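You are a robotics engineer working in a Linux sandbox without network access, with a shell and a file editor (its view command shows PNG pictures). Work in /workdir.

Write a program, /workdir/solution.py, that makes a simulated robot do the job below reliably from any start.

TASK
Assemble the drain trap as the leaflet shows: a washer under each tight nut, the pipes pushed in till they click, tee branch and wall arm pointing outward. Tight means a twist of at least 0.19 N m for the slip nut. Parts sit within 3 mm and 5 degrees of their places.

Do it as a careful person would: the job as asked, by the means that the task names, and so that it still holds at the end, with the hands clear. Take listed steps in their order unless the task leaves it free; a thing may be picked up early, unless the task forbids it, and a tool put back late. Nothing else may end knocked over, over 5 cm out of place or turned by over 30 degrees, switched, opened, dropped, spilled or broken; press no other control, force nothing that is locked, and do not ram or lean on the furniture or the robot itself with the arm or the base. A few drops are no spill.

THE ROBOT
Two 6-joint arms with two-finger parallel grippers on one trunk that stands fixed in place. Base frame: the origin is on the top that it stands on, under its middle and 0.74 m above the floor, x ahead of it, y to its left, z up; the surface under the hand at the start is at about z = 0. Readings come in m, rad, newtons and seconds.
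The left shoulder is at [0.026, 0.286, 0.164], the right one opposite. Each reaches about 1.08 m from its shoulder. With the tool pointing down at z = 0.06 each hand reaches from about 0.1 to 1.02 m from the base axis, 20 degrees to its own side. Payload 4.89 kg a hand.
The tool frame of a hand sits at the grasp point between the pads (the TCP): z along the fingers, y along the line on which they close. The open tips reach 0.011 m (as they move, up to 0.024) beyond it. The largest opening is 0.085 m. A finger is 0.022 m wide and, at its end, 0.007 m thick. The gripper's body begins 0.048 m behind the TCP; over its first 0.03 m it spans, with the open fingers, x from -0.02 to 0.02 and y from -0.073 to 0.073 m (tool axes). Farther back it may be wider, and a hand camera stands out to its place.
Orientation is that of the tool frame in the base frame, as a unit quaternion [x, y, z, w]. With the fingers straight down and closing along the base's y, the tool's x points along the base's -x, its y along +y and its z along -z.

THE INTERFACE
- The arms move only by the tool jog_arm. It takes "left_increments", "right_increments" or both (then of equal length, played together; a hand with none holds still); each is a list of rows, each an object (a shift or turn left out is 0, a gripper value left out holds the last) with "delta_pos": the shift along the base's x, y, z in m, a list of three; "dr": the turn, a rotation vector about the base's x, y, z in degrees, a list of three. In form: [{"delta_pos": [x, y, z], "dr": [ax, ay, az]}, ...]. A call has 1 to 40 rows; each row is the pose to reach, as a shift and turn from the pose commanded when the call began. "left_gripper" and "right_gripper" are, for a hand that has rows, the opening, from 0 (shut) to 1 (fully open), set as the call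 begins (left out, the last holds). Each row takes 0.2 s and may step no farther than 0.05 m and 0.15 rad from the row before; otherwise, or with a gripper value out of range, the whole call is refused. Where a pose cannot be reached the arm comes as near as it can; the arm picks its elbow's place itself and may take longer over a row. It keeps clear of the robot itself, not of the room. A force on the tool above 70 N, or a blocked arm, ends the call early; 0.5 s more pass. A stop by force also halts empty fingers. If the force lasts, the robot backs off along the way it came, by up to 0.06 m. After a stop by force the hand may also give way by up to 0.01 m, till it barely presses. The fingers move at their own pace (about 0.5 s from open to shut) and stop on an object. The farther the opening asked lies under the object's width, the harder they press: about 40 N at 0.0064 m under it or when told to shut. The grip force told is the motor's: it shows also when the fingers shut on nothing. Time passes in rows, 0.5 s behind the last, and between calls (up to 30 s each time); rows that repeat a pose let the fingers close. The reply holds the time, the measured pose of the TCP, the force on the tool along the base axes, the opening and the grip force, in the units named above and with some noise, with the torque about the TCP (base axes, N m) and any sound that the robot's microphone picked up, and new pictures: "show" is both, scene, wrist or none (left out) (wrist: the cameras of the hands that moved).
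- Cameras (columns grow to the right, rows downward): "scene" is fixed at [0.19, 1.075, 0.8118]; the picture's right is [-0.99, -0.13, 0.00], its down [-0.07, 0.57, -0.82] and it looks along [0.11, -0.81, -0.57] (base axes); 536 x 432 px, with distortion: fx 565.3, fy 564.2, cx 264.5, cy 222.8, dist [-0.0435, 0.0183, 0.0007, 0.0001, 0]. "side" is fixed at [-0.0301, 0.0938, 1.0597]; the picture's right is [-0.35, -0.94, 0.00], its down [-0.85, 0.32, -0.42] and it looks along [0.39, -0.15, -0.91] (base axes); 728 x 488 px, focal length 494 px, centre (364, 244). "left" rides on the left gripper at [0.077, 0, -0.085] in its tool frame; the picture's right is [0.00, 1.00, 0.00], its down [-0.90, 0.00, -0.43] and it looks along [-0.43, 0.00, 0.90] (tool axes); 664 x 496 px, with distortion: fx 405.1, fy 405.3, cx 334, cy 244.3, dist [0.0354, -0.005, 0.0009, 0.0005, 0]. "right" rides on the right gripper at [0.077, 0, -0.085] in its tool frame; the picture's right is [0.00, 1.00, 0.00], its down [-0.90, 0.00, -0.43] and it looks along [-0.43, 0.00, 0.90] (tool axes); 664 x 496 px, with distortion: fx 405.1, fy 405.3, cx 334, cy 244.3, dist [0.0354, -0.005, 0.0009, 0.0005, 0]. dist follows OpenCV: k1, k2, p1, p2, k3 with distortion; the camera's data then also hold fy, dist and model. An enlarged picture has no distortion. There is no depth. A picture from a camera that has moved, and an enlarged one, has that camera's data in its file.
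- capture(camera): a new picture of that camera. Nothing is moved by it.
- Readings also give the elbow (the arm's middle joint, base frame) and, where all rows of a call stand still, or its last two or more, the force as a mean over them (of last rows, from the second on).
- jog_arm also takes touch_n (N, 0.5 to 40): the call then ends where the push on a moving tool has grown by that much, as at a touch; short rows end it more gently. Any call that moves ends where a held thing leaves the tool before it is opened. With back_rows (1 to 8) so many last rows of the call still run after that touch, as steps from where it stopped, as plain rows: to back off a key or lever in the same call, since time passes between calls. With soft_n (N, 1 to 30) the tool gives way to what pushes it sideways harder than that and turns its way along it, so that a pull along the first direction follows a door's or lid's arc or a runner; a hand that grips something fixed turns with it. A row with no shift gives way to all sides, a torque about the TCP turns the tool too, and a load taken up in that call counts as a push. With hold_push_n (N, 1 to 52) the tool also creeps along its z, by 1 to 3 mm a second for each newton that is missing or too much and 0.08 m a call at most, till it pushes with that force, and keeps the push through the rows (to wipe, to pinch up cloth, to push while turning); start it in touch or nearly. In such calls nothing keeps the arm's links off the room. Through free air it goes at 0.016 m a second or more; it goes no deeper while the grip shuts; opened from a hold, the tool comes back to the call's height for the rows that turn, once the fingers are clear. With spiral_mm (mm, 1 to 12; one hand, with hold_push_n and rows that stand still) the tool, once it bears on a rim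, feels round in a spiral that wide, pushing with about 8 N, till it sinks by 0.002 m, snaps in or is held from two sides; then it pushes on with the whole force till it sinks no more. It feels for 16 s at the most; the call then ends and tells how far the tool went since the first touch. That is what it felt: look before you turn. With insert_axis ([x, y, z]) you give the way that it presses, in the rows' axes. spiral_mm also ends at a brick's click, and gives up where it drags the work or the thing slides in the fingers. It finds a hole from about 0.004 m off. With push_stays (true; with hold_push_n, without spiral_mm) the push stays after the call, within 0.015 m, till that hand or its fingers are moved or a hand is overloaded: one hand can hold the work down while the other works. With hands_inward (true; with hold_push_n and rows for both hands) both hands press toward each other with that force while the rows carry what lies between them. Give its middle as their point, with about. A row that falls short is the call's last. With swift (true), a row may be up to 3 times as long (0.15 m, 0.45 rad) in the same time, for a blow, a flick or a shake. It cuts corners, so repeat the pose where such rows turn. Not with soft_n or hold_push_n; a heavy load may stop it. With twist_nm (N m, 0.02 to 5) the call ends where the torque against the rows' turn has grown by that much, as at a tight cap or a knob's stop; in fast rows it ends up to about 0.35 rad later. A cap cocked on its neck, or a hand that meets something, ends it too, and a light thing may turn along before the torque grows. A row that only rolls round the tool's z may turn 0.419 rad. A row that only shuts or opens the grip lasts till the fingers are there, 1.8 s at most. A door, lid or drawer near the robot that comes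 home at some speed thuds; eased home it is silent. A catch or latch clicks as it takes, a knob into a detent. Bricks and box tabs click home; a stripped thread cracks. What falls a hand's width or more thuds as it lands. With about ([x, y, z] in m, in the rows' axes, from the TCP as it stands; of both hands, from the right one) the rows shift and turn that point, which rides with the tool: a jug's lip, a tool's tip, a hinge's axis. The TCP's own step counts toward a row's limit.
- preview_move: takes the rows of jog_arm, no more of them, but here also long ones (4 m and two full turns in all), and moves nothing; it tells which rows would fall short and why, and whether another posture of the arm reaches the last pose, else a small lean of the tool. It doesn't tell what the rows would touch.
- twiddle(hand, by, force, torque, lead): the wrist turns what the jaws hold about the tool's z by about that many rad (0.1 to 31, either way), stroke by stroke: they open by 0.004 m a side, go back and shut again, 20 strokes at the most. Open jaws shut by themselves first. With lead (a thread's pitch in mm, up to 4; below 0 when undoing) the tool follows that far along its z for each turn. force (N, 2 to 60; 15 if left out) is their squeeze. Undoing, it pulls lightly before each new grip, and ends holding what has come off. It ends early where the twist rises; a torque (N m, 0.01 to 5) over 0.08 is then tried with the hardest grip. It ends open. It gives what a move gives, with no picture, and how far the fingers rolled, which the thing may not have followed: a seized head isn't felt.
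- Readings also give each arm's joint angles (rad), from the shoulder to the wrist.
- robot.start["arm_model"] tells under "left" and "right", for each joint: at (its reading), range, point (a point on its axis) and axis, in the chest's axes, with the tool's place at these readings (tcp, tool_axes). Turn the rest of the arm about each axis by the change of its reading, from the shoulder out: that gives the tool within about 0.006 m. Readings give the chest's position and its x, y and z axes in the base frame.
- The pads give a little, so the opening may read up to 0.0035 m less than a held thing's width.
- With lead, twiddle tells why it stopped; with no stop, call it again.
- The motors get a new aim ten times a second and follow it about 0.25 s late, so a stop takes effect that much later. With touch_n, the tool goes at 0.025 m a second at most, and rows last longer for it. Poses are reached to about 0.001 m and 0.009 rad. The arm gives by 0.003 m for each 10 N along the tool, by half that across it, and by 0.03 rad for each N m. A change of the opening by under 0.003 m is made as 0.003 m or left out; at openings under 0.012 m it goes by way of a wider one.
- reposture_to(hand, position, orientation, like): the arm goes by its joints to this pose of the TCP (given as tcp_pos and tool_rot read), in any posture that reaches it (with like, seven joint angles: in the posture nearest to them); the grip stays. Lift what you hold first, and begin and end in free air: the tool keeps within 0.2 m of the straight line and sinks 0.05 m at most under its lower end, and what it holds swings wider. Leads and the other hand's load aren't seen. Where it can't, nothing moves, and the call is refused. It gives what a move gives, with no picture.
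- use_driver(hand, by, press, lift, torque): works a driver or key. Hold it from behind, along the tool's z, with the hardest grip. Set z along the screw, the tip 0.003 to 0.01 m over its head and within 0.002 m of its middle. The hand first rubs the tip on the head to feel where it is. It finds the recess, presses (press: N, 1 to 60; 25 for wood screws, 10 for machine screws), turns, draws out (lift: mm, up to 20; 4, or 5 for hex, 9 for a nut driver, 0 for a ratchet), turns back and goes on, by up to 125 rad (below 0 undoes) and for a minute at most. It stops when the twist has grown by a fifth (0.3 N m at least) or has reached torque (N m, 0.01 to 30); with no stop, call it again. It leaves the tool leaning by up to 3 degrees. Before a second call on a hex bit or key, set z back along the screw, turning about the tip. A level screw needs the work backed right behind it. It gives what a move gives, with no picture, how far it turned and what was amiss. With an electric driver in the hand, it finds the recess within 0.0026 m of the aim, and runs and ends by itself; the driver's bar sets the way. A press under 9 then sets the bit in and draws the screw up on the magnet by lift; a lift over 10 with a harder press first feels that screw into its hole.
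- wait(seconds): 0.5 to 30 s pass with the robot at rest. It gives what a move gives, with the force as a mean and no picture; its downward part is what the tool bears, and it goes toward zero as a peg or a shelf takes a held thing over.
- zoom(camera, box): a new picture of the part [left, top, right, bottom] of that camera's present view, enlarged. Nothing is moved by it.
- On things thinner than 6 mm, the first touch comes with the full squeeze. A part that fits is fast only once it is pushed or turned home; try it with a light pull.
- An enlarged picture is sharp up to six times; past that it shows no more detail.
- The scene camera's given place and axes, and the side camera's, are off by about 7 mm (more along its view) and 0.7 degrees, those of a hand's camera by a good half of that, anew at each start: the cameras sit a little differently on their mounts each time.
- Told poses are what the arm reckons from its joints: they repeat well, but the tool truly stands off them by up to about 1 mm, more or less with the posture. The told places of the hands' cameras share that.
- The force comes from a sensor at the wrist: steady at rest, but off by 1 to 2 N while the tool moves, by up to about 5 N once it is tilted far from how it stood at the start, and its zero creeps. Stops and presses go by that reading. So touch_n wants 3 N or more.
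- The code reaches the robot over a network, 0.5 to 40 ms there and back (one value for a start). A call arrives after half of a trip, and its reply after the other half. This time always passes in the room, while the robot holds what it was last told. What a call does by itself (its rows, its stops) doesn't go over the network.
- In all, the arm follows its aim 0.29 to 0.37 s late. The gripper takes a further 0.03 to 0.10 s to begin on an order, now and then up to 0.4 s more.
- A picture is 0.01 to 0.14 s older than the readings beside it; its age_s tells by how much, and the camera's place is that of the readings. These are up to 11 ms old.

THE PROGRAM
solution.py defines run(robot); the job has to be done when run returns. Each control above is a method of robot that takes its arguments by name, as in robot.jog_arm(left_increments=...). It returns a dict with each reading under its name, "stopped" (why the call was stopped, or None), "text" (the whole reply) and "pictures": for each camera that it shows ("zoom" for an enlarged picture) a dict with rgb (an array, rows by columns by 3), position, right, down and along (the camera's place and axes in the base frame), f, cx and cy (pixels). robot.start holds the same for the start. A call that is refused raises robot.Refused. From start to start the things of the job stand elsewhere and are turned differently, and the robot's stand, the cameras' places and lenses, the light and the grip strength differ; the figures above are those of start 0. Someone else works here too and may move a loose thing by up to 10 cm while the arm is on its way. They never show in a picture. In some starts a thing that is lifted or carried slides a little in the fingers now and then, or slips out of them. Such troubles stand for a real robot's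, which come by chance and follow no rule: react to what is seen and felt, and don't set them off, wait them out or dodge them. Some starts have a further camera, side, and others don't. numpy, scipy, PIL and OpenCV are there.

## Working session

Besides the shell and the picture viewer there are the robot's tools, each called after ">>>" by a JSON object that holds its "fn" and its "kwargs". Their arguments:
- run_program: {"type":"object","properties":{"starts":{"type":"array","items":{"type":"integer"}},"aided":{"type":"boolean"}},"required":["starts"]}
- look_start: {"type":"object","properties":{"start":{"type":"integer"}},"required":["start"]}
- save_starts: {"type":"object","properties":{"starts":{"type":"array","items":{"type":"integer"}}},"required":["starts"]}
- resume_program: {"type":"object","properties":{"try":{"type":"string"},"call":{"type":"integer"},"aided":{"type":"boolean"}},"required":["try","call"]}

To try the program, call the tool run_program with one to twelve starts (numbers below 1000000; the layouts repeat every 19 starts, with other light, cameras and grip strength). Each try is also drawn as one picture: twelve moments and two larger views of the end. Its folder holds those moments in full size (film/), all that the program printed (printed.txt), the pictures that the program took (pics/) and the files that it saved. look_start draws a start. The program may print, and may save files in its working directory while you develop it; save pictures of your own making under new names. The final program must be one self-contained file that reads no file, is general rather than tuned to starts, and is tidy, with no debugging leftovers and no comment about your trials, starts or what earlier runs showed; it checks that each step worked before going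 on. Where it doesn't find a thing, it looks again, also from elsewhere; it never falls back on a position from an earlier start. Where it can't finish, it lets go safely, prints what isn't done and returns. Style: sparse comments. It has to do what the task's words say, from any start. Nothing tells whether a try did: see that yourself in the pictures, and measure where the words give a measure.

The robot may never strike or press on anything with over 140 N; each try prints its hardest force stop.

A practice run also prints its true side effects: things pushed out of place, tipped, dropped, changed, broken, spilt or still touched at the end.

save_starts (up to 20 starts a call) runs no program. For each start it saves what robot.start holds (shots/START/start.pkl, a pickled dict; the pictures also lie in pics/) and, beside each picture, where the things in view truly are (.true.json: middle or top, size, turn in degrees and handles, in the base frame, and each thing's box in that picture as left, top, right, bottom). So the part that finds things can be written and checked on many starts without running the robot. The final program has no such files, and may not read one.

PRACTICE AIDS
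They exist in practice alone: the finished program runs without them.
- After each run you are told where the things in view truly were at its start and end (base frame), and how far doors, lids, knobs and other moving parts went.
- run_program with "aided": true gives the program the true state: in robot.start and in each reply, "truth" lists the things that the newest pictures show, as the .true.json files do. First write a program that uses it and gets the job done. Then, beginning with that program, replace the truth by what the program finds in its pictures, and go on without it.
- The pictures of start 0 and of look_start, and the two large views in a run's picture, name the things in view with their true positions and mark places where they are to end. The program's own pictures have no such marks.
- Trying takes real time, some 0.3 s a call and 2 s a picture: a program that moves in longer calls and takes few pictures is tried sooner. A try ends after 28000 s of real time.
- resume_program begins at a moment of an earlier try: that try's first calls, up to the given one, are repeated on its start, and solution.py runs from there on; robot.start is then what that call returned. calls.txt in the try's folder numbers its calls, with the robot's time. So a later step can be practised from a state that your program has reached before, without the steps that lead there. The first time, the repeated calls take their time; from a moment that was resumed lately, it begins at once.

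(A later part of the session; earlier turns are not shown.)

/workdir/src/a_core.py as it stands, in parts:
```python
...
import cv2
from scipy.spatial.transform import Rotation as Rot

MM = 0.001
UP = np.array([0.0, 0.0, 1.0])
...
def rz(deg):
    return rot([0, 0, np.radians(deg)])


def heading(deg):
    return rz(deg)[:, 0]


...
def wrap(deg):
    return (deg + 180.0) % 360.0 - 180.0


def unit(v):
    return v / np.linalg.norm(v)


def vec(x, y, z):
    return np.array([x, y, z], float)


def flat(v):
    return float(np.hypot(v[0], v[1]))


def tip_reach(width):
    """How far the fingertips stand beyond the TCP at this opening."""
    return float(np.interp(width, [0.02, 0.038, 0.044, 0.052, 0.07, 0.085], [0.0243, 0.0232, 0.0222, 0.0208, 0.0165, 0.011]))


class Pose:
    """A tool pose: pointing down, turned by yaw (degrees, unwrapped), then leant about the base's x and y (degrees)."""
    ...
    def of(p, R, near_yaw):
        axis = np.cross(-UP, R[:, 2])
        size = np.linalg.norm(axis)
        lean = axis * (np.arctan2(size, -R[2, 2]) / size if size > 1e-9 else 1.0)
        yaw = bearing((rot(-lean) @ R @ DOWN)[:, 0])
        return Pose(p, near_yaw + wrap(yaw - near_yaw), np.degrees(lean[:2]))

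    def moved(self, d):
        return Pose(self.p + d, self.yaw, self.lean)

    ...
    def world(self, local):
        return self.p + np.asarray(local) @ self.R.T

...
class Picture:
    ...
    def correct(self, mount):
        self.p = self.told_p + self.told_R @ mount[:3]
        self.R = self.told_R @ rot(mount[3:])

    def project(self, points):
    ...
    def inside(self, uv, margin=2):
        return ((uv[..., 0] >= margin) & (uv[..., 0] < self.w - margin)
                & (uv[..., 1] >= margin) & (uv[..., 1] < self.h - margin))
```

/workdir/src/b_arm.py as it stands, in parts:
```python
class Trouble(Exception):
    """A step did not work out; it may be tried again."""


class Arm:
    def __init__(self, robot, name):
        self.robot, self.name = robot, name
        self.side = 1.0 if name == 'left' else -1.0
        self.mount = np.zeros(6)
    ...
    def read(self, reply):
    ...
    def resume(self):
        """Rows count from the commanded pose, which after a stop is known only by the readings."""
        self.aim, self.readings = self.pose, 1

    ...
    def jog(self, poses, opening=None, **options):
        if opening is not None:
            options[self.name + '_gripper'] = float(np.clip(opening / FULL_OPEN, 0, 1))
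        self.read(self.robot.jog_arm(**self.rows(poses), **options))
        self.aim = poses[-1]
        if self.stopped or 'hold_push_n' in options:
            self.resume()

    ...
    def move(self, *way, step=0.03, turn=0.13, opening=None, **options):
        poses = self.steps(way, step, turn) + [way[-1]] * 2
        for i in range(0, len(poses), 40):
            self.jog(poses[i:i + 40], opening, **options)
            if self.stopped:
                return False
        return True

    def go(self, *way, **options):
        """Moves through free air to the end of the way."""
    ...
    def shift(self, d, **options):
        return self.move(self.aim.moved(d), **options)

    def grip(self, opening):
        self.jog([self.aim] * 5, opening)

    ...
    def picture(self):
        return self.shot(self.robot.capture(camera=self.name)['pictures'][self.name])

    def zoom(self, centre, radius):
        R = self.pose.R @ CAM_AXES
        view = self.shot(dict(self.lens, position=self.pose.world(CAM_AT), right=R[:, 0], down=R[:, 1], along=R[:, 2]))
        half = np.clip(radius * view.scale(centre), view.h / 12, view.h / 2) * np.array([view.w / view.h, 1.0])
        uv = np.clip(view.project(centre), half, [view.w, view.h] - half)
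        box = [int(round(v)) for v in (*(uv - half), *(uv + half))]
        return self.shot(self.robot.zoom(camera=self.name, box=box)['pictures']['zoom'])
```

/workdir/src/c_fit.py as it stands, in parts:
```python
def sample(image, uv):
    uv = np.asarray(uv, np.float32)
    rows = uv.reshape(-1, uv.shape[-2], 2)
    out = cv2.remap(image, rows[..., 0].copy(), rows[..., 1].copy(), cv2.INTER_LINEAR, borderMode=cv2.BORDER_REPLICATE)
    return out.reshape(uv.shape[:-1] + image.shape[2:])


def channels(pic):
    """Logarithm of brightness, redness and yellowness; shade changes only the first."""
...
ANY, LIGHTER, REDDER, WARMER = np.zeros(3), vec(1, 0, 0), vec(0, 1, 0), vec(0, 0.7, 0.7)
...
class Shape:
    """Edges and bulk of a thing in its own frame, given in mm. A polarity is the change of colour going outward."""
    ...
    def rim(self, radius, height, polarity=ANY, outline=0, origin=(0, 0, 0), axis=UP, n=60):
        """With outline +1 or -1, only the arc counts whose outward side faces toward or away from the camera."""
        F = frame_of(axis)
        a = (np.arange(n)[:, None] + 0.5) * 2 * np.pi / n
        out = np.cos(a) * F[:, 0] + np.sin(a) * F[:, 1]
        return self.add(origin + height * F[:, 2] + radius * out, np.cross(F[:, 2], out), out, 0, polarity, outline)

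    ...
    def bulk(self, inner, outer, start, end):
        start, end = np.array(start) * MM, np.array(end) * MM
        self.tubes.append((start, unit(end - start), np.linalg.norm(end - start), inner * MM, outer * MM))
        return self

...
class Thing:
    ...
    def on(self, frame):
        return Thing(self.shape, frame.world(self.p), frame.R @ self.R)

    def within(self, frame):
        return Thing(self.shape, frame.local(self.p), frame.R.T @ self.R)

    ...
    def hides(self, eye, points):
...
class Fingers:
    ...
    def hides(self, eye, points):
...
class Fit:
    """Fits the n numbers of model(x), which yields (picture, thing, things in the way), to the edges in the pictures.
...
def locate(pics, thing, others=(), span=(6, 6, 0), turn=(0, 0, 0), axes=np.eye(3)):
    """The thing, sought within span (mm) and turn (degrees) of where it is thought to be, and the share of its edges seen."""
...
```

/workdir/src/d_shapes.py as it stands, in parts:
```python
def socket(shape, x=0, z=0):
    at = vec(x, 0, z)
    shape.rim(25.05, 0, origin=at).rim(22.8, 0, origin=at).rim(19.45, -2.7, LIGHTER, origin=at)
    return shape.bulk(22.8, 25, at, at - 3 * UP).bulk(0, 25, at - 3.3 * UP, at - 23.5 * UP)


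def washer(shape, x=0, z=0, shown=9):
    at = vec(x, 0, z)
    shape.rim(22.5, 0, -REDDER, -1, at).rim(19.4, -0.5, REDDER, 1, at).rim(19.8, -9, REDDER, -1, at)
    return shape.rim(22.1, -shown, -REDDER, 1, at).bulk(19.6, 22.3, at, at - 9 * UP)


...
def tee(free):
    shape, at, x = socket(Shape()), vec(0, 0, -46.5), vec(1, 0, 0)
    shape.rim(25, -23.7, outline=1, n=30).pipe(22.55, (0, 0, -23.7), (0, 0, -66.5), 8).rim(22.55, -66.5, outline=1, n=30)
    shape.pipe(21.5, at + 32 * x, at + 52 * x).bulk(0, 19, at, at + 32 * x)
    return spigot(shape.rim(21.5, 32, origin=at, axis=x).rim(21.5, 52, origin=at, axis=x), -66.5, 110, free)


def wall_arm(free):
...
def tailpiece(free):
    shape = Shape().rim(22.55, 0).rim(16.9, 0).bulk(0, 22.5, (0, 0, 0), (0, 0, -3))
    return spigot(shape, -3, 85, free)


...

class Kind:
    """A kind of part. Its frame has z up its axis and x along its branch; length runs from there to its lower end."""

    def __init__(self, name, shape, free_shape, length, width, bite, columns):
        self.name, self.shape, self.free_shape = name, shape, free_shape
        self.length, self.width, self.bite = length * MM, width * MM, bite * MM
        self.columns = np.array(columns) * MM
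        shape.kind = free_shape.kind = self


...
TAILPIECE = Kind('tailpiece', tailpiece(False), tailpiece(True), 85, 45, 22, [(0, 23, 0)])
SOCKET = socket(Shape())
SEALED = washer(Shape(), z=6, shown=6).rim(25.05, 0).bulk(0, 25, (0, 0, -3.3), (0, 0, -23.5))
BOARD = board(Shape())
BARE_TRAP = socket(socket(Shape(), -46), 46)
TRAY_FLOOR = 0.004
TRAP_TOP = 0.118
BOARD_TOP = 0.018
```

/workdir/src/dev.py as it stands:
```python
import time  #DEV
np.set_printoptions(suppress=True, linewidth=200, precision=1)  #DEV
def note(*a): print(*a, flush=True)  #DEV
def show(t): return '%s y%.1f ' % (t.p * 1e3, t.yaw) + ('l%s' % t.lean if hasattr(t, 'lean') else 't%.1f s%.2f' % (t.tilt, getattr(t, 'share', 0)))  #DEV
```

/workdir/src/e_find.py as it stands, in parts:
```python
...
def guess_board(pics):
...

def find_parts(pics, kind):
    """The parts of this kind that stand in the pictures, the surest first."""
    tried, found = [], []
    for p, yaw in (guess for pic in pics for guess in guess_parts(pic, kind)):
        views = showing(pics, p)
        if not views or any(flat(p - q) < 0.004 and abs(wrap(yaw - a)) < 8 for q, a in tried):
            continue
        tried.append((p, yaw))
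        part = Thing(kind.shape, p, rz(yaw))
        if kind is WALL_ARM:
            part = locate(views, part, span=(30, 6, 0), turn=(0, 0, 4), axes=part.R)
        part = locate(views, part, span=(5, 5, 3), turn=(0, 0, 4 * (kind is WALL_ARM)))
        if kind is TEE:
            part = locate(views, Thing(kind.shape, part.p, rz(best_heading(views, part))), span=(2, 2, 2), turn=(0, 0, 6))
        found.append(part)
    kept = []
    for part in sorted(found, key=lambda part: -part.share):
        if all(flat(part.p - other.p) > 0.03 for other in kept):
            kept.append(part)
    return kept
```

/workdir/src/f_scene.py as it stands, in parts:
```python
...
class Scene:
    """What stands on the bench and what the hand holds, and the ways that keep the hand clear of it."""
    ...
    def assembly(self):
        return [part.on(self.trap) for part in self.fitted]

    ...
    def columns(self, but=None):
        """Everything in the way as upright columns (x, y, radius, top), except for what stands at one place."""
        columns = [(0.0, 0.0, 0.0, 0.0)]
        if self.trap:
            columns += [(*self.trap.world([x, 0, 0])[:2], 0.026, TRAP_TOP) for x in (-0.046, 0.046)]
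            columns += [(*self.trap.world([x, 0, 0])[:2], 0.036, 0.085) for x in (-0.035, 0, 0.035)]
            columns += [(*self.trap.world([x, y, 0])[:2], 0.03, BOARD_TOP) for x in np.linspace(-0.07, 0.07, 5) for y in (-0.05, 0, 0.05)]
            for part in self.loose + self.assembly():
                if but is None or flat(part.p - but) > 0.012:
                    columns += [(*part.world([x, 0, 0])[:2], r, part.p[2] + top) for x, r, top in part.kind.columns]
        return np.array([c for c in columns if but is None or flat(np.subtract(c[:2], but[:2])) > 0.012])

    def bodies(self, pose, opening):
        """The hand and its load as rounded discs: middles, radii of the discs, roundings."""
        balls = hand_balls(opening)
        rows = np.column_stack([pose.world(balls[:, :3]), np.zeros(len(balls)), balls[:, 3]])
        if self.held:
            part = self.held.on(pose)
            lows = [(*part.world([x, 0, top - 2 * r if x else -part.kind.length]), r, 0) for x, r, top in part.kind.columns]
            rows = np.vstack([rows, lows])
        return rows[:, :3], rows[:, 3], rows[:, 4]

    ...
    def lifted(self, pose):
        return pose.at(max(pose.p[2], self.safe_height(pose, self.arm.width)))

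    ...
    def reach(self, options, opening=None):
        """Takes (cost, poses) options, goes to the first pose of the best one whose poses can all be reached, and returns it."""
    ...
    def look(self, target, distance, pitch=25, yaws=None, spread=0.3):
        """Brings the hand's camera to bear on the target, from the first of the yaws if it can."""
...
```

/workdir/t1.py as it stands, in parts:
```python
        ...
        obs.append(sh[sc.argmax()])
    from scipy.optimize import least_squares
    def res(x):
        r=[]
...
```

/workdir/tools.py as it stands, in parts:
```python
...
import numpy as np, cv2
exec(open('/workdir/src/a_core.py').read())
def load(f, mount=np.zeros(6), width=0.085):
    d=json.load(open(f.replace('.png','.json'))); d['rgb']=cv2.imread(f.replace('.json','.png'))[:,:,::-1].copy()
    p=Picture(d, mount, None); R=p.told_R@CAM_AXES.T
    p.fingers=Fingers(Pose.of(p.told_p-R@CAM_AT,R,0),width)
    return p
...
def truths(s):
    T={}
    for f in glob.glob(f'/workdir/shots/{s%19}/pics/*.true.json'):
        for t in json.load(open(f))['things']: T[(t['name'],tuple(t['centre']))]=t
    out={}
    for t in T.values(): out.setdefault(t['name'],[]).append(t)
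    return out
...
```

```bash
cd /workdir && cat > src/g_eyes.py <<'E'


class Eyes:
    """Finds the trap and the parts with the working hand's camera."""

    def __init__(self, scene):
        self.scene, self.arm = scene, scene.arm

    def survey(self, turned=False):
        pics = []
        for y in (0.25, 0.0, -0.22):
            try:
                self.scene.look(vec(0.22 if turned else 0.36, y, 0), 0.42, 15, np.array([0, -20, 20, 45]) - 170 * turned, 1.0)
            except Trouble:
                continue
            pics.append(self.arm.picture())
        return pics

    def find_board(self, pics):
        for turned in (False, True):
            board, pic = guess_board(pics if pics and not turned else self.survey(turned))
            if board:
                return locate([pic], board, span=(8, 8, 0), turn=(0, 0, 4))
        raise Trouble('the trap is not to be seen')

    def calibrate(self):
        """Works out how the camera sits on the hand, and where the trap is, from views of its sockets."""
        trap, seen = self.scene.trap, []
        for yaw, distance, pitch in ((0, 0.22, 25), (90, 0.19, 0), (-30, 0.33, 20), (-90, 0.19, 5), (-130, 0.26, -10), (-190, 0.2, 15)):
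            try:
                self.scene.look(trap.p, distance, pitch, yaw + np.array([0, -20, 20, -40]))
            except Trouble:
                continue
            pic = self.arm.zoom(trap.p, 0.085)
            found = locate([pic], Thing(BARE_TRAP, trap.p, trap.R), span=(18, 18, 6), turn=(0, 0, 3))
            note(' cal', show(self.arm.pose), show(found))  #DEV
            if found.share > 0.45:
                seen.append((pic, (found.p - pic.p) @ pic.R, wrap(found.yaw - trap.yaw)))
        if len(seen) < 4:
            raise Trouble('the sockets are not to be seen')
        spread = np.array([0.004, 0.004, 0.005, 0.007, 0.007, 0.007, 0.02, 0.02, 0.001, 3.0])

        def model(x):
            x = x * spread
            for pic, _, _ in seen:
                pic.correct(x[:6])
            return [(pic, Thing(BARE_TRAP, trap.p + x[6:9], rz(trap.yaw + x[9])), ()) for pic, _, _ in seen]

        def misses(x):
            return np.concatenate([x] + [np.append(((thing.p - pic.p) @ pic.R - at) / vec(0.4, 0.4, 1.5) / MM, x[9] * spread[9] - turn)
                                         for (pic, thing, _), (_, at, turn) in zip(model(x), seen)])

        fit = Fit(model, 10, x=least_squares(misses, np.zeros(10), loss='soft_l1').x)
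        note('calibrated', fit.x[:3] * spread[:3] * 1e3, np.degrees(fit.x[3:6] * spread[3:6]).round(2).tolist(), show(model(fit.x)[0][1]), 'share %.2f' % fit.share)  #DEV
        if fit.share < 0.45:
            raise Trouble('the views of the sockets do not agree')
        self.arm.mount[:] = fit.x[:6] * spread[:6]
        self.scene.trap = model(fit.x)[0][1]

    def label_on(self, side):
        """How much greyer the middle of one long edge of the board is than its ends, as a share of their colour."""
        trap, arm = self.scene.trap, self.arm
        face = trap.world([0, side * 0.075, -0.109])
        yaws = wrap(trap.yaw - side * 90 + 55) - 55 + np.array([0, -20, 20, -40, 40])
        try:
            self.scene.look(face, 0.28, -8, yaws)
        except Trouble:
            return None
        pic = arm.zoom(face, 0.09)
        grid = np.stack(np.meshgrid(np.arange(-88, 89, 2.0), [side * 75.0], np.arange(-113, -104, 2.0), indexing='ij'), -1) * MM
        points, x = trap.world(grid.reshape(-1, 3)), np.abs(grid[..., 0].ravel())
        clear = pic.inside(pic.project(points)) & ~pic.fingers.hides(pic.p, points)
        colour = sample(channels(pic), pic.project(points))
        middle, ends = clear & (x < 0.03), clear & (x > 0.048)
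        if min(middle.sum(), ends.sum()) < 20:
            return None
        change = np.mean(colour[ends], 0) - np.mean(colour[middle], 0)
        note(' label', side, show(arm.pose), np.mean(colour[ends], 0).round(2).tolist(), change.round(2).tolist(), middle.sum(), ends.sum())  #DEV
        return float(change @ WARMER)

    def orient_trap(self):
        """Seen from the board's label, socket A is the left one."""
        greyness = {side: self.label_on(side) for side in (-1, 1)}
        evidence = sum(side * (value - 0.15) for side, value in greyness.items() if value is not None)
        if abs(evidence) < 0.04:
            raise Trouble('the label of the board is not to be seen')
        if evidence > 0:
            self.scene.trap = Thing(BARE_TRAP, self.scene.trap.p, rz(self.scene.trap.yaw + 180))

    def list_parts(self, pics, kinds):
        scene = self.scene
        for pic in pics:
            pic.correct(self.arm.mount)
        scene.loose = [part for part in scene.loose if part.kind not in kinds]
        for kind in kinds:
            taken = [part.p for part in scene.loose] + [scene.trap.world([x, 0, 0]) for x in (-0.046, 0.046)]
            left = kind.count - sum(part.kind is kind for part in scene.fitted)
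            scene.loose += [part for part in find_parts(pics, kind, taken) if part.share > 0.35][:left]
        for part in scene.loose: note('  ', part.kind.name, show(part))  #DEV

    def recheck_trap(self):
        scene, arm = self.scene, self.arm
        scene.look(scene.trap.p - 0.1 * UP, 0.36, 20)
        board = locate([arm.picture()], Thing(BOARD, scene.trap.p, scene.trap.R), scene.assembly(), span=(8, 8, 0), turn=(0, 0, 4))
        note(' board', show(board))  #DEV
        if board.share < 0.4:
            board = self.find_board(None)
            note(' board anew', show(board))  #DEV
        yaw = scene.trap.yaw + wrap(2 * (board.yaw - scene.trap.yaw)) / 2
        scene.trap = Thing(BARE_TRAP, vec(*board.p[:2], scene.trap.p[2]), rz(yaw))

    def measure(self, thing, span, turn=(0, 0, 0), axes=np.eye(3), others=()):
        ends = thing.world(thing.shape.points)
        centre = (ends.min(0) + ends.max(0)) / 2
        pic = self.arm.zoom(centre, np.linalg.norm(ends - centre, axis=1).max() + (max(span) + 3) * MM)
        return locate([pic], thing, others, span, turn, axes)

    def measure_held(self, slack):
        """Looks how the part sits between the fingers; slack (mm) is how far it may have slid."""
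        scene, pose = self.scene, self.arm.pose
        part, y = scene.held.on(pose), pose.R[:, 1]
        axes = np.stack([unit(np.cross(y, UP)), y, unit(np.cross(np.cross(y, UP), y))], 1)
        part = self.measure(part, (slack, 1.5, slack), (0.7, slack, 3 * (len(part.kind.columns) > 1)), axes)
        note(' held', show(part), 'change', (part.within(pose).p - scene.held.p) * 1e3)  #DEV
        if part.share > 0.45:
            scene.held = part.within(pose)
        return part.share > 0.45
E
cat > src/h_job.py <<'E'


def grasp(part, yaw, pitch):
    """The pose that takes the part by its top; a pitched hand has it near the pads' lowest corner."""
    pose, x = Pose(part.p, yaw, pitch * rz(yaw)[:2, 1]), -7 * MM * np.sign(pitch)
    bite = part.kind.bite - (11 * MM - abs(x)) * abs(np.sin(np.radians(pitch)))
    return pose.moved(-pose.R @ vec(x, 0, tip_reach(part.kind.width)) - bite * UP)


def turns(yaw):
    return [a for a in yaw + 360.0 * np.arange(-2, 3) if -290 < a < 200]


class Seat:
    """One of the three sockets, in the trap's frame."""

    def __init__(self, name, x, z, outward):
        self.name, self.p, self.outward = name, vec(x, 0, z) * MM, outward


class Job:
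    def __init__(self, robot):
        self.robot = robot
        self.arm, self.spare = Arm(robot, 'left'), Arm(robot, 'right')
        self.scene = Scene(self.arm)
        self.eyes = Eyes(self.scene)

    def make_room(self):
        """One hand does the work; the other waits high up, out of its way."""
        for arm in (self.arm, self.spare):
            far_out = [Pose([0.42, arm.side * 0.55, 0.34])] * bool(arm.side * arm.pose.p[1] > 0.5)
            arm.go(arm.aim.at(max(arm.aim.p[2], 0.33)), *far_out, Pose([0.38, arm.side * 0.3, 0.34]))
        self.spare.go(Pose([0.36, -0.12, 0.36]), Pose([0.27, -0.08, 0.55]), Pose([0.25, -0.05, 0.78], 0, (30, -30)))

    def look_round(self):
        pics = self.eyes.survey()
        self.scene.trap = self.eyes.find_board(pics)
        self.eyes.calibrate()
        self.eyes.orient_trap()
        note('trap', show(self.scene.trap))  #DEV
        self.eyes.list_parts(pics, KINDS)

    def holding(self, part, p, yaw, near_yaw):
        """The tool pose at which a part held like this stands upright at p."""
        R = rz(yaw) @ part.R.T
        return Pose.of(p - R @ part.p, R, near_yaw)

    def grips(self, part, seat):
        """The ways to take a part, each with its cost."""
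        scene, kind = self.scene, part.kind
        for offset, offset_cost in kind.grips:
            if seat and kind.keyed:
                end = Thing(kind.shape, scene.trap.world(seat.p + kind.rest * UP), rz(scene.trap.yaw + seat.outward))
                offset_cost += min([scene.cost(grasp(end, yaw, 0), kind.width, end.p) for yaw in turns(end.yaw + offset)] + [50])
            for yaw in turns(part.yaw + offset):
                for pitch in kind.pitches:
                    pose = grasp(part, yaw, pitch)
                    cost = offset_cost + abs(pitch) / (8 if pitch > 0 else 4) + abs(yaw + 60) / 200
                    yield cost + scene.cost(pose, kind.opening, part.p), [scene.lifted(pose), pose], part, yaw - part.yaw, pitch

    def take(self, parts, seat=None):
        """Goes to the part that is easiest to take, and closes the fingers on it."""
        scene, arm, kind = self.scene, self.arm, parts[0].kind
        _, _, listed, offset, pitch = scene.reach([grip for part in parts for grip in self.grips(part, seat)], kind.opening)
        part = self.eyes.measure(listed, (8, 8, 3), (0, 0, 6 * kind.keyed))
        note('take', kind.name, show(arm.pose), 'part', show(part))  #DEV
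        if part.share < 0.5:
            raise Missing(kind)
        yaw = listed.yaw + wrap(part.yaw - listed.yaw) + offset
        listed.p, listed.R = part.p, part.R
        pose = grasp(part, yaw, pitch)
        arm.go(pose.at(arm.aim.p[2]))
        if not arm.move(pose, step=0.005, touch_n=6):
            raise Missing(kind)
        part = self.eyes.measure(part, (4, 4, 1), (0, 0, 2 * kind.keyed))
        note(' at grasp', show(arm.pose), 'part', show(part))  #DEV
        if part.share < 0.45:
            raise Missing(kind)
        if flat(grasp(part, yaw, pitch).p - arm.pose.p) > 0.9 * MM:
            arm.move(grasp(part, yaw, pitch), step=0.001, touch_n=6)
        arm.grip(kind.width - 0.012)
        note(' closed', show(arm.pose), arm.width * 1e3, arm.force)  #DEV
        if abs(arm.width - kind.width) > 4 * MM:
            arm.grip(kind.opening)
            raise Missing(kind)
        held = Thing(kind.free_shape, part.p, part.R).within(arm.pose)
        held.p[1] = 0
        return listed, held

    def pick(self, kind, seat):
        scene = self.scene
        parts = [part for part in scene.loose if part.kind is kind]
        if not parts:
            raise Missing(kind)
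        self.origin, scene.held = self.take(parts, seat)
        scene.loose.remove(self.origin)
        self.arm.go(self.arm.aim.moved(0.035 * UP), step=0.008)

    def sight_seat(self, seat):
        """Brings the held part near the seat, with the camera over the seat, and measures both."""
        scene, arm, kind = self.scene, self.arm, self.scene.held.kind
        end, options = scene.trap.world(seat.p + kind.rest * UP), []
        now = scene.held.on(arm.aim).yaw
        for yaw in [scene.trap.yaw + seat.outward] if kind.keyed else now + np.arange(0, 360, 20.0):
            for near_yaw in turns(arm.aim.yaw + yaw - now):
                pose = self.holding(scene.held, end, yaw, near_yaw)
                aside = scene.lifted(pose.moved(0.058 * heading(pose.yaw)))
                cost = scene.cost(pose, kind.width, end) + scene.cost(aside, kind.width) + abs(pose.yaw + 60) / 100
                options.append((cost, [aside, pose.at(aside.p[2]), pose], yaw))
        yaw = scene.reach(options)[2]
        mouth = Thing(kind.mouth, scene.trap.world(seat.p))
        found = self.eyes.measure(mouth, (8, 8, 1.5), others=[scene.held.on(arm.pose)])
        note(' seat', show(arm.pose), show(found), 'change', (found.p - mouth.p) * 1e3)  #DEV
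        if found.share < 0.5:
            raise Trouble('the socket is not where it was')
        if not self.eyes.measure_held(7):
            raise Trouble('the part is not as it was in the fingers')
        return found.p, yaw

    def set_in(self, seat):
        """Lowers the held part into its seat until it rests."""
        scene, arm, kind = self.scene, self.arm, self.scene.held.kind
        p, yaw = self.sight_seat(seat)

        def above(height):
            return self.holding(scene.held, p + (kind.rest + height) * UP, yaw, arm.aim.yaw)

        arm.go(above(0).at(arm.aim.p[2]), above(kind.travel + 0.01))
        self.eyes.measure_held(2)
        arm.go(above(kind.travel + 0.003))
        arm.move(above(kind.travel - 0.005), step=0.001, touch_n=3)
        note(' entry', (arm.pose.p - above(0).p) * 1e3, arm.force)  #DEV
        if not arm.stopped:
            arm.move(above(-0.002 if kind.travel < 0.02 else 0.003), step=0.002, touch_n=5)
        gap = arm.pose.p[2] - above(0).p[2]
        note(' rest', (arm.pose.p - above(0).p) * 1e3, arm.force)  #DEV
        if gap > kind.travel - 1.3 * MM:
            arm.jog([arm.aim] * 3, hold_push_n=8, spiral_mm=3, insert_axis=[0, 0, -1])
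            note(' spiral', (arm.pose.p - above(0).p) * 1e3, arm.force, arm.reply['text'][-200:])  #DEV
        return p, yaw

    def let_go(self, kind):
        self.arm.grip(kind.opening)
        self.scene.held = None
        self.arm.go(self.arm.aim.moved((kind.bite + 0.02) * UP), step=0.01)

    def inspect(self, kind, p, yaw):
        part = self.eyes.measure(Thing(kind.shape, p + kind.rest * UP, rz(yaw)), (3, 3, 4), (3, 3, 3 * kind.keyed))
        note(' placed', show(part), 'off', (part.p - p - kind.rest * UP) * 1e3)  #DEV
        return part

    def fit_washer(self, seat):
        self.pick(WASHER, seat)
        p, yaw = self.set_in(seat)
        self.let_go(WASHER)
        self.scene.fitted.append(self.inspect(WASHER, p, yaw).within(self.scene.trap))

    def fit_nut(self, seat):
        scene, arm = self.scene, self.arm
        self.pick(NUT, seat)
        p, yaw = self.set_in(seat)
        self.let_go(NUT)
        nut = self.inspect(NUT, p, yaw)
        scene.fitted.append(nut.within(scene.trap))
        nut = Thing(NUT.shape, nut.p)
        poses = [grasp(nut, yaw, 0) for yaw in (-70, -50, -90, -30, -110)]
        pose = scene.reach([(i + scene.cost(pose, NUT.opening, nut.p), [pose.moved(0.03 * UP), pose]) for i, pose in enumerate(poses)])[1][1]
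        arm.move(pose, step=0.004, touch_n=6)
        for _ in range(4):
            arm.read(self.robot.twiddle(hand=arm.name, by=8.0, force=15, torque=0.3, lead=3.0))
            arm.resume()
            note(' twiddle', show(arm.pose), arm.reply.get('fingers rolled'), arm.reply.get('strokes'))  #DEV
            if 'twist' in str(arm.stopped):
                break
        self.let_go(NUT)
        scene.fitted[-1] = self.inspect(NUT, p - 0.006 * UP, yaw).within(scene.trap)

    def fit_pipe(self, kind, seat):
        scene, arm = self.scene, self.arm
        if kind.keyed:
            self.eyes.recheck_trap()
        self.pick(kind, seat)
        p, yaw = self.set_in(seat)
        for _ in range(12):
            arm.shift(-0.002 * UP, step=0.001)
            note('  push', show(arm.pose), arm.force)  #DEV
            if arm.heard or arm.force[2] > 32:
                break
        arm.jog([arm.pose] * 2)
        self.let_go(kind)
        scene.fitted.append(self.inspect(kind, p, yaw).within(scene.trap))


def run(robot):
    job = Job(robot)
    a, b, top = Seat('socket A', -46, 0, 180), Seat('socket B', 46, 0, 0), Seat('the tee', -46, 86, 0)
    t0 = time.time()  #DEV
    job.make_room()
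    job.look_round()
    for step, args in ((job.fit_washer, (a,)), (job.fit_nut, (a,)), (job.fit_washer, (b,)), (job.fit_nut, (b,)), (job.fit_pipe, (TEE, a)),
                       (job.fit_pipe, (WALL_ARM, b)), (job.fit_washer, (top,)), (job.fit_nut, (top,)), (job.fit_pipe, (TAILPIECE, top))):
        note('== t%.0f real %.0f cpu %.0f' % (job.arm.reply['clock'], time.time() - t0, time.process_time()))  #DEV
        step(*args)
    job.arm.go(job.arm.aim.at(0.38))
E
python3 - <<'E'
p='/workdir/src/d_shapes.py'; s=open(p).read()
i=s.index('class Kind:')
s=s[:i]+'''SOCKET = socket(Shape())
SEALED = washer(Shape(), z=6, shown=6).rim(25.05, 0).bulk(0, 25, (0, 0, -3.3), (0, 0, -23.5))
NUTTED = nut(Shape(), z=9)
BOARD = board(Shape())
BARE_TRAP = socket(socket(Shape(), -46), 46)
TRAY_FLOOR, BOARD_TOP, TRAP_TOP = 0.004, 0.018, 0.118
ANY_GRIP = [(offset, 0) for offset in range(0, 360, 15)]


class Kind:
    """A kind of part, in mm. Its frame has z up its axis and x along its branch; length runs from there to its lower end.
    The fingers reach down it by bite. It meets mouth on its socket, sinks in by travel and rests at that height over it.
    Columns (x, radius, top) enclose it; grips are the hand's yaws on it, with their costs."""

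    def __init__(self, name, count, shapes, length, width, bite, mouth, travel, rest, columns, grips=ANY_GRIP, pitches=(0,)):
        self.name, self.count, self.mouth, self.grips, self.pitches = name, count, mouth, grips, pitches
        self.length, self.width, self.bite, self.travel, self.rest = np.array([length, width, bite, travel, rest]) * MM
        self.opening = self.width + 0.014
        self.columns = np.array(columns) * MM
        self.keyed = len(columns) > 1
        self.shape, self.free_shape = shapes
        self.shape.kind = self.free_shape.kind = self


PITCHES = (0, 8, 16, 24, 32, -8, -16)
WASHER = Kind('washer', 3, [washer(Shape())] * 2, 9, 44.2, 5.4, SOCKET, 3, 6, [(0, 22.5, 0)], pitches=PITCHES)
NUT = Kind('slip nut', 3, [nut(Shape())] * 2, 20, 56, 14, SEALED, 11, 15, [(0, 29, 0)], pitches=PITCHES)
TEE = Kind('tee', 1, (tee(False), tee(True)), 110, 48.5, 22, NUTTED, 33, 86, [(0, 25, 0), (36, 24, -25)],
           [(180 + s * offset, cost) for s in (1, -1) for offset, cost in ((45, 0), (75, 0.5), (105, 1.5), (135, 3))], (0, 8))
WALL_ARM = Kind('wall arm', 1, (wall_arm(False), wall_arm(True)), 90, 38.1, 38, NUTTED, 33, 66,
                [(x, 21, 19) for x in range(0, 126, 25)], [(0, 0)], (0, 8, -8))
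TAILPIECE = Kind('tailpiece', 1, (tailpiece(False), tailpiece(True)), 85, 45, 16, NUTTED, 33, 61, [(0, 23, 0)], pitches=(0, 8, 16))
KINDS = (WASHER, NUT, WALL_ARM, TEE, TAILPIECE)
'''
open(p,'w').write(s)
p='/workdir/src/e_find.py'; s=open(p).read()
s=s.replace('def find_parts(pics, kind):\n    """The parts of this kind that stand in the pictures, the surest first."""','def find_parts(pics, kind, taken):\n    """The parts of this kind that stand in the pictures, away from the taken places, the surest first."""')
s=s.replace("if not views or any(flat(p - q) < 0.004","if not views or any(flat(p - q) < 0.035 for q in taken) or any(flat(p - q) < 0.004")
s=s.replace("""        if kind is TEE:
""","""        if kind is TEE and part.share > 0.25:
""")
open(p,'w').write(s)
p='/workdir/src/a_core.py'; s=open(p).read()
s=s.replace("from scipy.spatial","from scipy.optimize import least_squares\nfrom scipy.spatial")
open(p,'w').write(s)
p='/workdir/src/b_arm.py'; s=open(p).read()
s=s.replace('''tried again."""
''','''tried again."""


class Missing(Trouble):
    def __init__(self, kind):
        super().__init__(f'the {kind.name} is not to be found')
''')
open(p,'w').write(s)
p='/workdir/src/f_scene.py'; s=open(p).read()
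s=s.replace('''        if self.held:
            part = self.held.on(pose)''','''        if self.held:
            part = self.held.on(pose)''')
s=s.replace("""                if but is None or flat(part.p - but) > 0.012:
                    columns +=""","""                if but is None or flat(part.p - but) > 0.012:
                    columns +=""")
s=s.replace("if but is None or flat(np.subtract(c[:2], but[:2])) > 0.012])","if but is None or c[3] < 0.1 or flat(np.subtract(c[:2], but[:2])) > 0.012])")
open(p,'w').write(s)
E
cat > build.sh <<'E'
cat src/a_core.py src/dev.py src/b_arm.py src/c_fit.py src/d_shapes.py src/e_find.py src/f_scene.py src/g_eyes.py src/h_job.py $1 > solution.py; python3 -c "import solution"
E
bash build.sh; cat > t8.py <<'E'
from tools import *
import solution as S
for f in ('b_arm','f_scene'): pass
from t5 import true_p
class R: pass
for s in range(19):
    r=R(); r.start=pickle.load(open(f'shots/{s}/start.pkl','rb')); j=S.Job(r); sc=j.scene; T=truths(s); t=T['clamped trap bend'][0]
    sc.trap=S.Thing(S.BARE_TRAP,[*t['centre'][:2],.118],rz(t['yaw']))
    for k,n in ((S.WASHER,'slip washer'),(S.NUT,'slip nut'),(S.TEE,'baffle tee'),(S.WALL_ARM,'wall arm'),(S.TAILPIECE,'tailpiece')):
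        for t in T[n]:
            p=np.array(t['centre'])+{S.TEE:0.0135,S.WALL_ARM:-0.058}.get(k,0)*heading(t['yaw']); p[2]=.004+k.length
            sc.loose.append(S.Thing(k.shape,p,rz(t['yaw']+180*(k is S.TEE))))
    a, b, top = S.Seat('socket A', -46, 0, 180), S.Seat('socket B', 46, 0, 0), S.Seat('the tee', -46, 86, 0)
    o=''
    for k,seat in ((S.WASHER,a),(S.NUT,a),(S.WASHER,b),(S.NUT,b),(S.TEE,a),(S.WALL_ARM,b),(S.WASHER,top),(S.NUT,top),(S.TAILPIECE,top)):
        g=min((g for p in sc.loose if p.kind is k for g in j.grips(p,seat)),key=lambda g:g[0])
        o+=' %s %.1f y%.0f p%d |'%(k.name[:3],g[0],g[1][1].yaw,g[4]); sc.loose.remove(g[2]); sc.fitted.append(S.Thing(k.shape,seat.p+k.rest*UP,rz(seat.outward)))
    print(s,o)
E
time python3 t8.py
```

```text
0  was 0.0 y-62 p0 | sli 0.1 y-48 p0 | was 1.2 y-47 p8 | sli 0.1 y-33 p0 | tee 0.1 y-47 p0 | wal 0.1 y-78 p0 | was 2.1 y-47 p16 | sli 0.0 y-63 p0 | tai 0.0 y-62 p0 |
1  was 0.0 y-62 p0 | sli 0.1 y-47 p0 | was 1.4 y-32 p8 | sli 0.1 y-32 p0 | tee 0.4 y-137 p0 | wal 1.1 y-77 p8 | was 2.3 y-32 p16 | sli 0.0 y-62 p0 | tai inf y-92 p0 |
2  was 0.1 y-50 p0 | sli 0.0 y-58 p0 | was 1.3 y-20 p8 | sli 0.1 y-43 p0 | tee 0.3 y-125 p0 | wal 0.1 y-88 p0 | was 2.2 y-35 p16 | sli 0.0 y-58 p0 | tai 0.2 y-95 p0 |
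3  was 0.0 y-60 p0 | sli 0.0 y-56 p0 | was 1.2 y-30 p8 | sli 0.0 y-56 p0 | tee 0.1 y-45 p0 | wal 0.2 y-101 p0 | was 2.2 y-30 p16 | sli 0.0 y-56 p0 | tai 0.0 y-60 p0 |
4  was 0.0 y-59 p0 | sli 0.0 y-56 p0 | was 1.1 y-44 p0 | sli 0.1 y-41 p0 | tee 0.1 y-44 p0 | wal 0.1 y-86 p0 | was 2.0 y-59 p16 | sli 0.8 y-56 p0 | tai 0.0 y-59 p0 |
5  was 0.0 y-64 p0 | sli 0.0 y-62 p0 | was 1.3 y-34 p8 | sli 0.1 y-47 p0 | tee 0.1 y-49 p0 | wal 0.2 y-92 p0 | was 2.2 y-34 p16 | sli 0.0 y-62 p0 | tai 0.0 y-64 p0 |
6  was 0.0 y-60 p0 | sli 0.0 y-62 p0 | was 0.1 y-45 p0 | sli 0.1 y-47 p0 | tee 0.4 y-135 p0 | wal 0.5 y-92 p0 | was 1.4 y-30 p8 | sli 0.0 y-62 p0 | tai 0.0 y-60 p0 |
7  was 0.0 y-60 p0 | sli 0.0 y-53 p0 | was 1.2 y-30 p8 | sli 0.0 y-53 p0 | tee 0.4 y-135 p0 | wal 0.2 y-98 p0 | was 2.1 y-60 p16 | sli 0.0 y-53 p0 | tai 0.1 y-75 p0 |
8  was 0.1 y-51 p0 | sli 0.0 y-64 p0 | was 1.2 y-21 p8 | sli 0.1 y-49 p0 | tee 0.1 y-36 p0 | wal 0.2 y-94 p0 | was 2.5 y-21 p16 | sli 0.0 y-64 p0 | tai 0.0 y-66 p0 |
9  was 0.0 y-60 p0 | sli 0.0 y-52 p0 | was 1.5 y-30 p8 | sli 0.1 y-37 p0 | tee 0.1 y-45 p0 | wal 0.3 y-82 p0 | was 2.4 y-15 p16 | sli 0.0 y-67 p0 | tai 0.0 y-60 p0 |
10  was 0.0 y-61 p0 | sli 0.0 y-53 p0 | was 1.2 y-31 p8 | sli 0.0 y-53 p0 | tee 0.1 y-46 p0 | wal 0.2 y-98 p0 | was 2.1 y-46 p16 | sli 0.0 y-53 p0 | tai 0.0 y-61 p0 |
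11  was 0.0 y-58 p0 | sli 0.0 y-53 p0 | was 1.2 y-28 p8 | sli 0.0 y-53 p0 | tee 0.4 y-133 p0 | wal 0.2 y-98 p0 | was 2.1 y-43 p16 | sli 0.0 y-53 p0 | tai 0.0 y-58 p0 |
12  was 0.0 y-61 p0 | sli 0.0 y-54 p0 | was 1.2 y-31 p8 | sli 0.1 y-39 p0 | tee 0.4 y-136 p0 | wal 0.1 y-84 p0 | was 2.2 y-46 p16 | sli 0.0 y-54 p0 | tai inf y-91 p0 |
13  was 0.0 y-57 p0 | sli 0.0 y-56 p0 | was 0.8 y-42 p0 | sli 0.1 y-41 p0 | tee 0.1 y-42 p0 | wal 0.1 y-86 p0 | was 2.0 y-57 p16 | sli 0.0 y-56 p0 | tai 0.0 y-57 p0 |
14  was 0.0 y-60 p0 | sli 0.0 y-54 p0 | was 1.2 y-30 p8 | sli 0.0 y-54 p0 | tee 0.1 y-45 p0 | wal 0.2 y-99 p0 | was 2.1 y-45 p16 | sli 0.0 y-54 p0 | tai 0.0 y-60 p0 |
15  was 0.0 y-53 p0 | sli 0.0 y-51 p0 | was 1.2 y-23 p8 | sli 0.1 y-36 p0 | tee 0.1 y-38 p0 | wal 0.5 y-81 p0 | was 2.3 y-23 p16 | sli 0.0 y-66 p0 | tai 0.0 y-53 p0 |
16  was 0.0 y-64 p0 | sli 0.0 y-54 p0 | was 0.1 y-49 p0 | sli 0.1 y-39 p0 | tee 0.1 y-49 p0 | wal 0.1 y-84 p0 | was 0.1 y-64 p0 | sli 2.0 y66 p8 | tai 0.0 y-64 p0 |
17  was 0.0 y-62 p0 | sli 0.0 y-58 p0 | was 1.1 y-47 p0 | sli 0.1 y-43 p0 | tee 0.1 y-47 p0 | wal 1.3 y-88 p0 | was 2.0 y-17 p8 | sli 0.0 y-58 p0 | tai 0.0 y-62 p0 |
18  was 0.0 y-58 p0 | sli 0.0 y-60 p0 | was 1.2 y-28 p8 | sli 0.1 y-45 p0 | tee 0.1 y-43 p0 | wal 0.1 y-90 p0 | was 2.2 y-28 p16 | sli 0.0 y-60 p0 | tai 0.0 y-58 p0 |
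real	0m27.143s
user	0m27.123s
sys	0m0.116s
```

>>> {"fn": "run_program", "kwargs": {"starts": [0]}}

```text
start 0: the program ran to its end; ended at 610 s after 266 calls; force stops 0; side effects: none; picture: runs/018_start0/film.png
truly, at the start (base frame, m): clamped trap bend middle [0.221, -0.011, 0.059], turned -31.0 degrees; slip washer middle [0.251, 0.341, 0.009], turned -92.0 degrees; slip washer middle [0.248, 0.269, 0.009], turned -92.0 degrees; slip washer middle [0.245, 0.197, 0.009], turned -92.0 degrees; slip nut middle [0.228, -0.259, 0.014], turned -78.0 degrees; slip nut middle [0.245, -0.337, 0.014], turned -78.0 degrees; baffle tee middle [0.343, 0.299, 0.059], turned -92.0 degrees; wall arm middle [0.334, -0.306, 0.059], turned -78.0 degrees; slip nut middle [0.261, -0.414, 0.014], turned -78.0 degrees; tailpiece middle [0.338, 0.195, 0.047], turned -92.0 degrees; blue work t-shirt middle [0.527, 0.099, 0.04], its own corners (two of the hem, then the upper outer ends) [[0.41, 0.109, 0.002], [0.538, 0.117, 0.002], [0.426, -0.005, 0.002], [0.454, 0.169, 0.001]], the middle of its top edge [0.661, 0.075, 0.005], 13% lying open; drain trap leaflet middle [0.525, -0.3, 0.133], turned -90.0 degrees; slip washer tray middle [0.296, 0.267, 0.015], turned -92.0 degrees; folded work t-shirt middle [0.529, -0.671, 0.037], turned -89.0 degrees; folded work t-shirt middle [0.546, -0.666, 0.017], turned -91.0 degrees; shirt board middle [0.535, -0.667, 0.004], turned -90.0 degrees
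truly, at the end (base frame, m): clamped trap bend middle [0.221, -0.01, 0.059], turned -31.0 degrees; slip washer middle [0.181, 0.014, 0.206], turned -112.0 degrees; slip washer middle [0.26, -0.034, 0.12], turned -111.0 degrees; slip washer middle [0.182, 0.014, 0.12], turned -104.0 degrees; slip nut middle [0.181, 0.014, 0.117], turned -93.0 degrees; slip nut middle [0.181, 0.014, 0.203], turned -69.0 degrees; baffle tee middle [0.17, 0.021, 0.149], turned -31.0 degrees; wall arm middle [0.309, -0.065, 0.149], turned -32.0 degrees; slip nut middle [0.26, -0.034, 0.117], turned -111.0 degrees; tailpiece middle [0.181, 0.014, 0.223], turned -82.0 degrees; grinding chamber leaflet middle [0.629, -0.115, 0.813], turned -90.0 degrees
 -0.9  0.3]
 seat [206.6 -40.5 255.2] y-65.0 l[14.4  6.5] [181.8  12.8 205.2] y-0.0 t0.0 s1.00 change [-0.4  0.7  0.5]
 held [206.9 -39.9 236.6] y-20.1 t1.6 s0.75 change [ 0.8  0.5 -0.1]
 held [182.   12.9 224. ] y-20.1 t0.3 s0.74 change [-0.4  0.3  0.3]
 entry [ 0.2 -0.1 -0.9] [-0.1 -0.2  1.9]
 rest [ 0.3 -0.1 -0.9] [-0.  -0.4  1.8]
 placed [182.2  12.6 208.8] y-20.1 t2.0 s0.91 off [ 0.4 -0.1 -2.4]
== t458 real 276 cpu 16
take slip nut [ 244.3 -337.9  159.5] y-60.2 l[-0.1 -0.2] part [ 244.9 -337.9   23.7] y-0.0 t0.0 s0.90
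 at grasp [ 245.1 -337.9   29.5] y-60.2 l[-0.1 -0.2] part [ 245.  -337.8   24.5] y-0.0 t0.0 s0.82
 closed [ 245.1 -337.9   29.7] y-60.1 l[-0.1 -0.2] 55.7 [-0.4  0.1  0.3]
 seat [211.1 -38.8 255.7] y-60.1 l[ 0.2 -0.1] [182.2  12.7 203.6] y0.0 t0.0 s0.66 change [-0.   0.7 -1.1]
 held [211.8 -38.4 250.4] y0.0 t0.9 s0.76 change [-0.2  0.8  0.1]
 held [182.1  12.6 239.7] y0.0 t0.7 s0.77 change [ 0.4 -0.1 -0.1]
 entry [-0.1  0.   5.9] [-0.3  0.3  0. ]
  !  | stopped in row 4 (left hand): the force on the tool changed by as much as was asked; the commanded pose now li
 rest [-0.  -0.2  1.5] [-0.1  0.4  0.5]
 placed [182.2  12.5 219.4] y0.0 t0.2 s0.73 off [ 0.  -0.2  0.9]
 twiddle [180.9  13.2 221.9] y-167.9 l[-0.2 -0.4] 7.994 4
  !  | the twist at the wrist rose to the torque asked for
 twiddle [180.9  13.4 221.4] y-73.0 l[-0.2 -0.5] 4.206 4
 placed [182.2  12.5 213.4] y0.0 t0.3 s0.78 off [ 0.  -0.2  0.9]
== t564 real 347 cpu 17
take tailpiece [338.8 193.6 156.8] y-60.3 l[0.2 0. ] part [339.4 194.1  89.9] y-0.0 t0.0 s0.92
 at grasp [339.4 193.9  95.8] y-60.0 l[-0.1  0.1] part [339.4 194.4  89.9] y-0.0 t0.0 s0.94
 closed [339.4 193.9  96. ] y-60.0 l[-0.1  0.1] 43.5 [-0.1  0.1  0.8]
 seat [211.3 -38.1 326.3] y-60.0 l[-0.1  0.1] [181.8  12.8 204.2] y0.0 t0.0 s0.62 change [-0.4  0.8 -0.5]
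 held [211.8 -37.9 320.1] y-0.0 t0.6 s0.94 change [-0.5  0.5  0.1]
 held [181.9  12.8 307.9] y0.0 t0.1 s0.94 change [-0.  -0.1  0.1]
 entry [ 0.2  0.3 28.2] [-0.1 -0.1  0.1]
 rest [0.5 0.1 3.2] [-0.3 -0.1 -0.1]
  push [181.8  12.6 273.3] y-60.0 l[ 0.1 -0.5] [-0.2  0.3  2.5]
  push [181.9  12.4 273.2] y-60.0 l[ 0.1 -0.5] [-0.6  0.7  7.7]
  push [181.9  12.2 272.9] y-60.0 l[-0.2 -0.6] [-0.1  0.5 12.2]
  push [181.9  11.5 271.3] y-60.0 l[ 0.2 -0.6] [-0.5 -0.1 12.4]
  push [181.7  11.7 271.1] y-60.0 l[ 0.1 -0.8] [ 0.  -0.2 16.7]
  ! snap | 
  push [182.   11.7 270. ] y-59.9 l[ 0.1 -0.7] [-2.3  2.2 20. ]
 placed [182.   12.5 266.1] y0.0 t0.1 s0.90 off [ 0.3 -0.3  0.9]
```

View /workdir/runs/018_start0/film.png

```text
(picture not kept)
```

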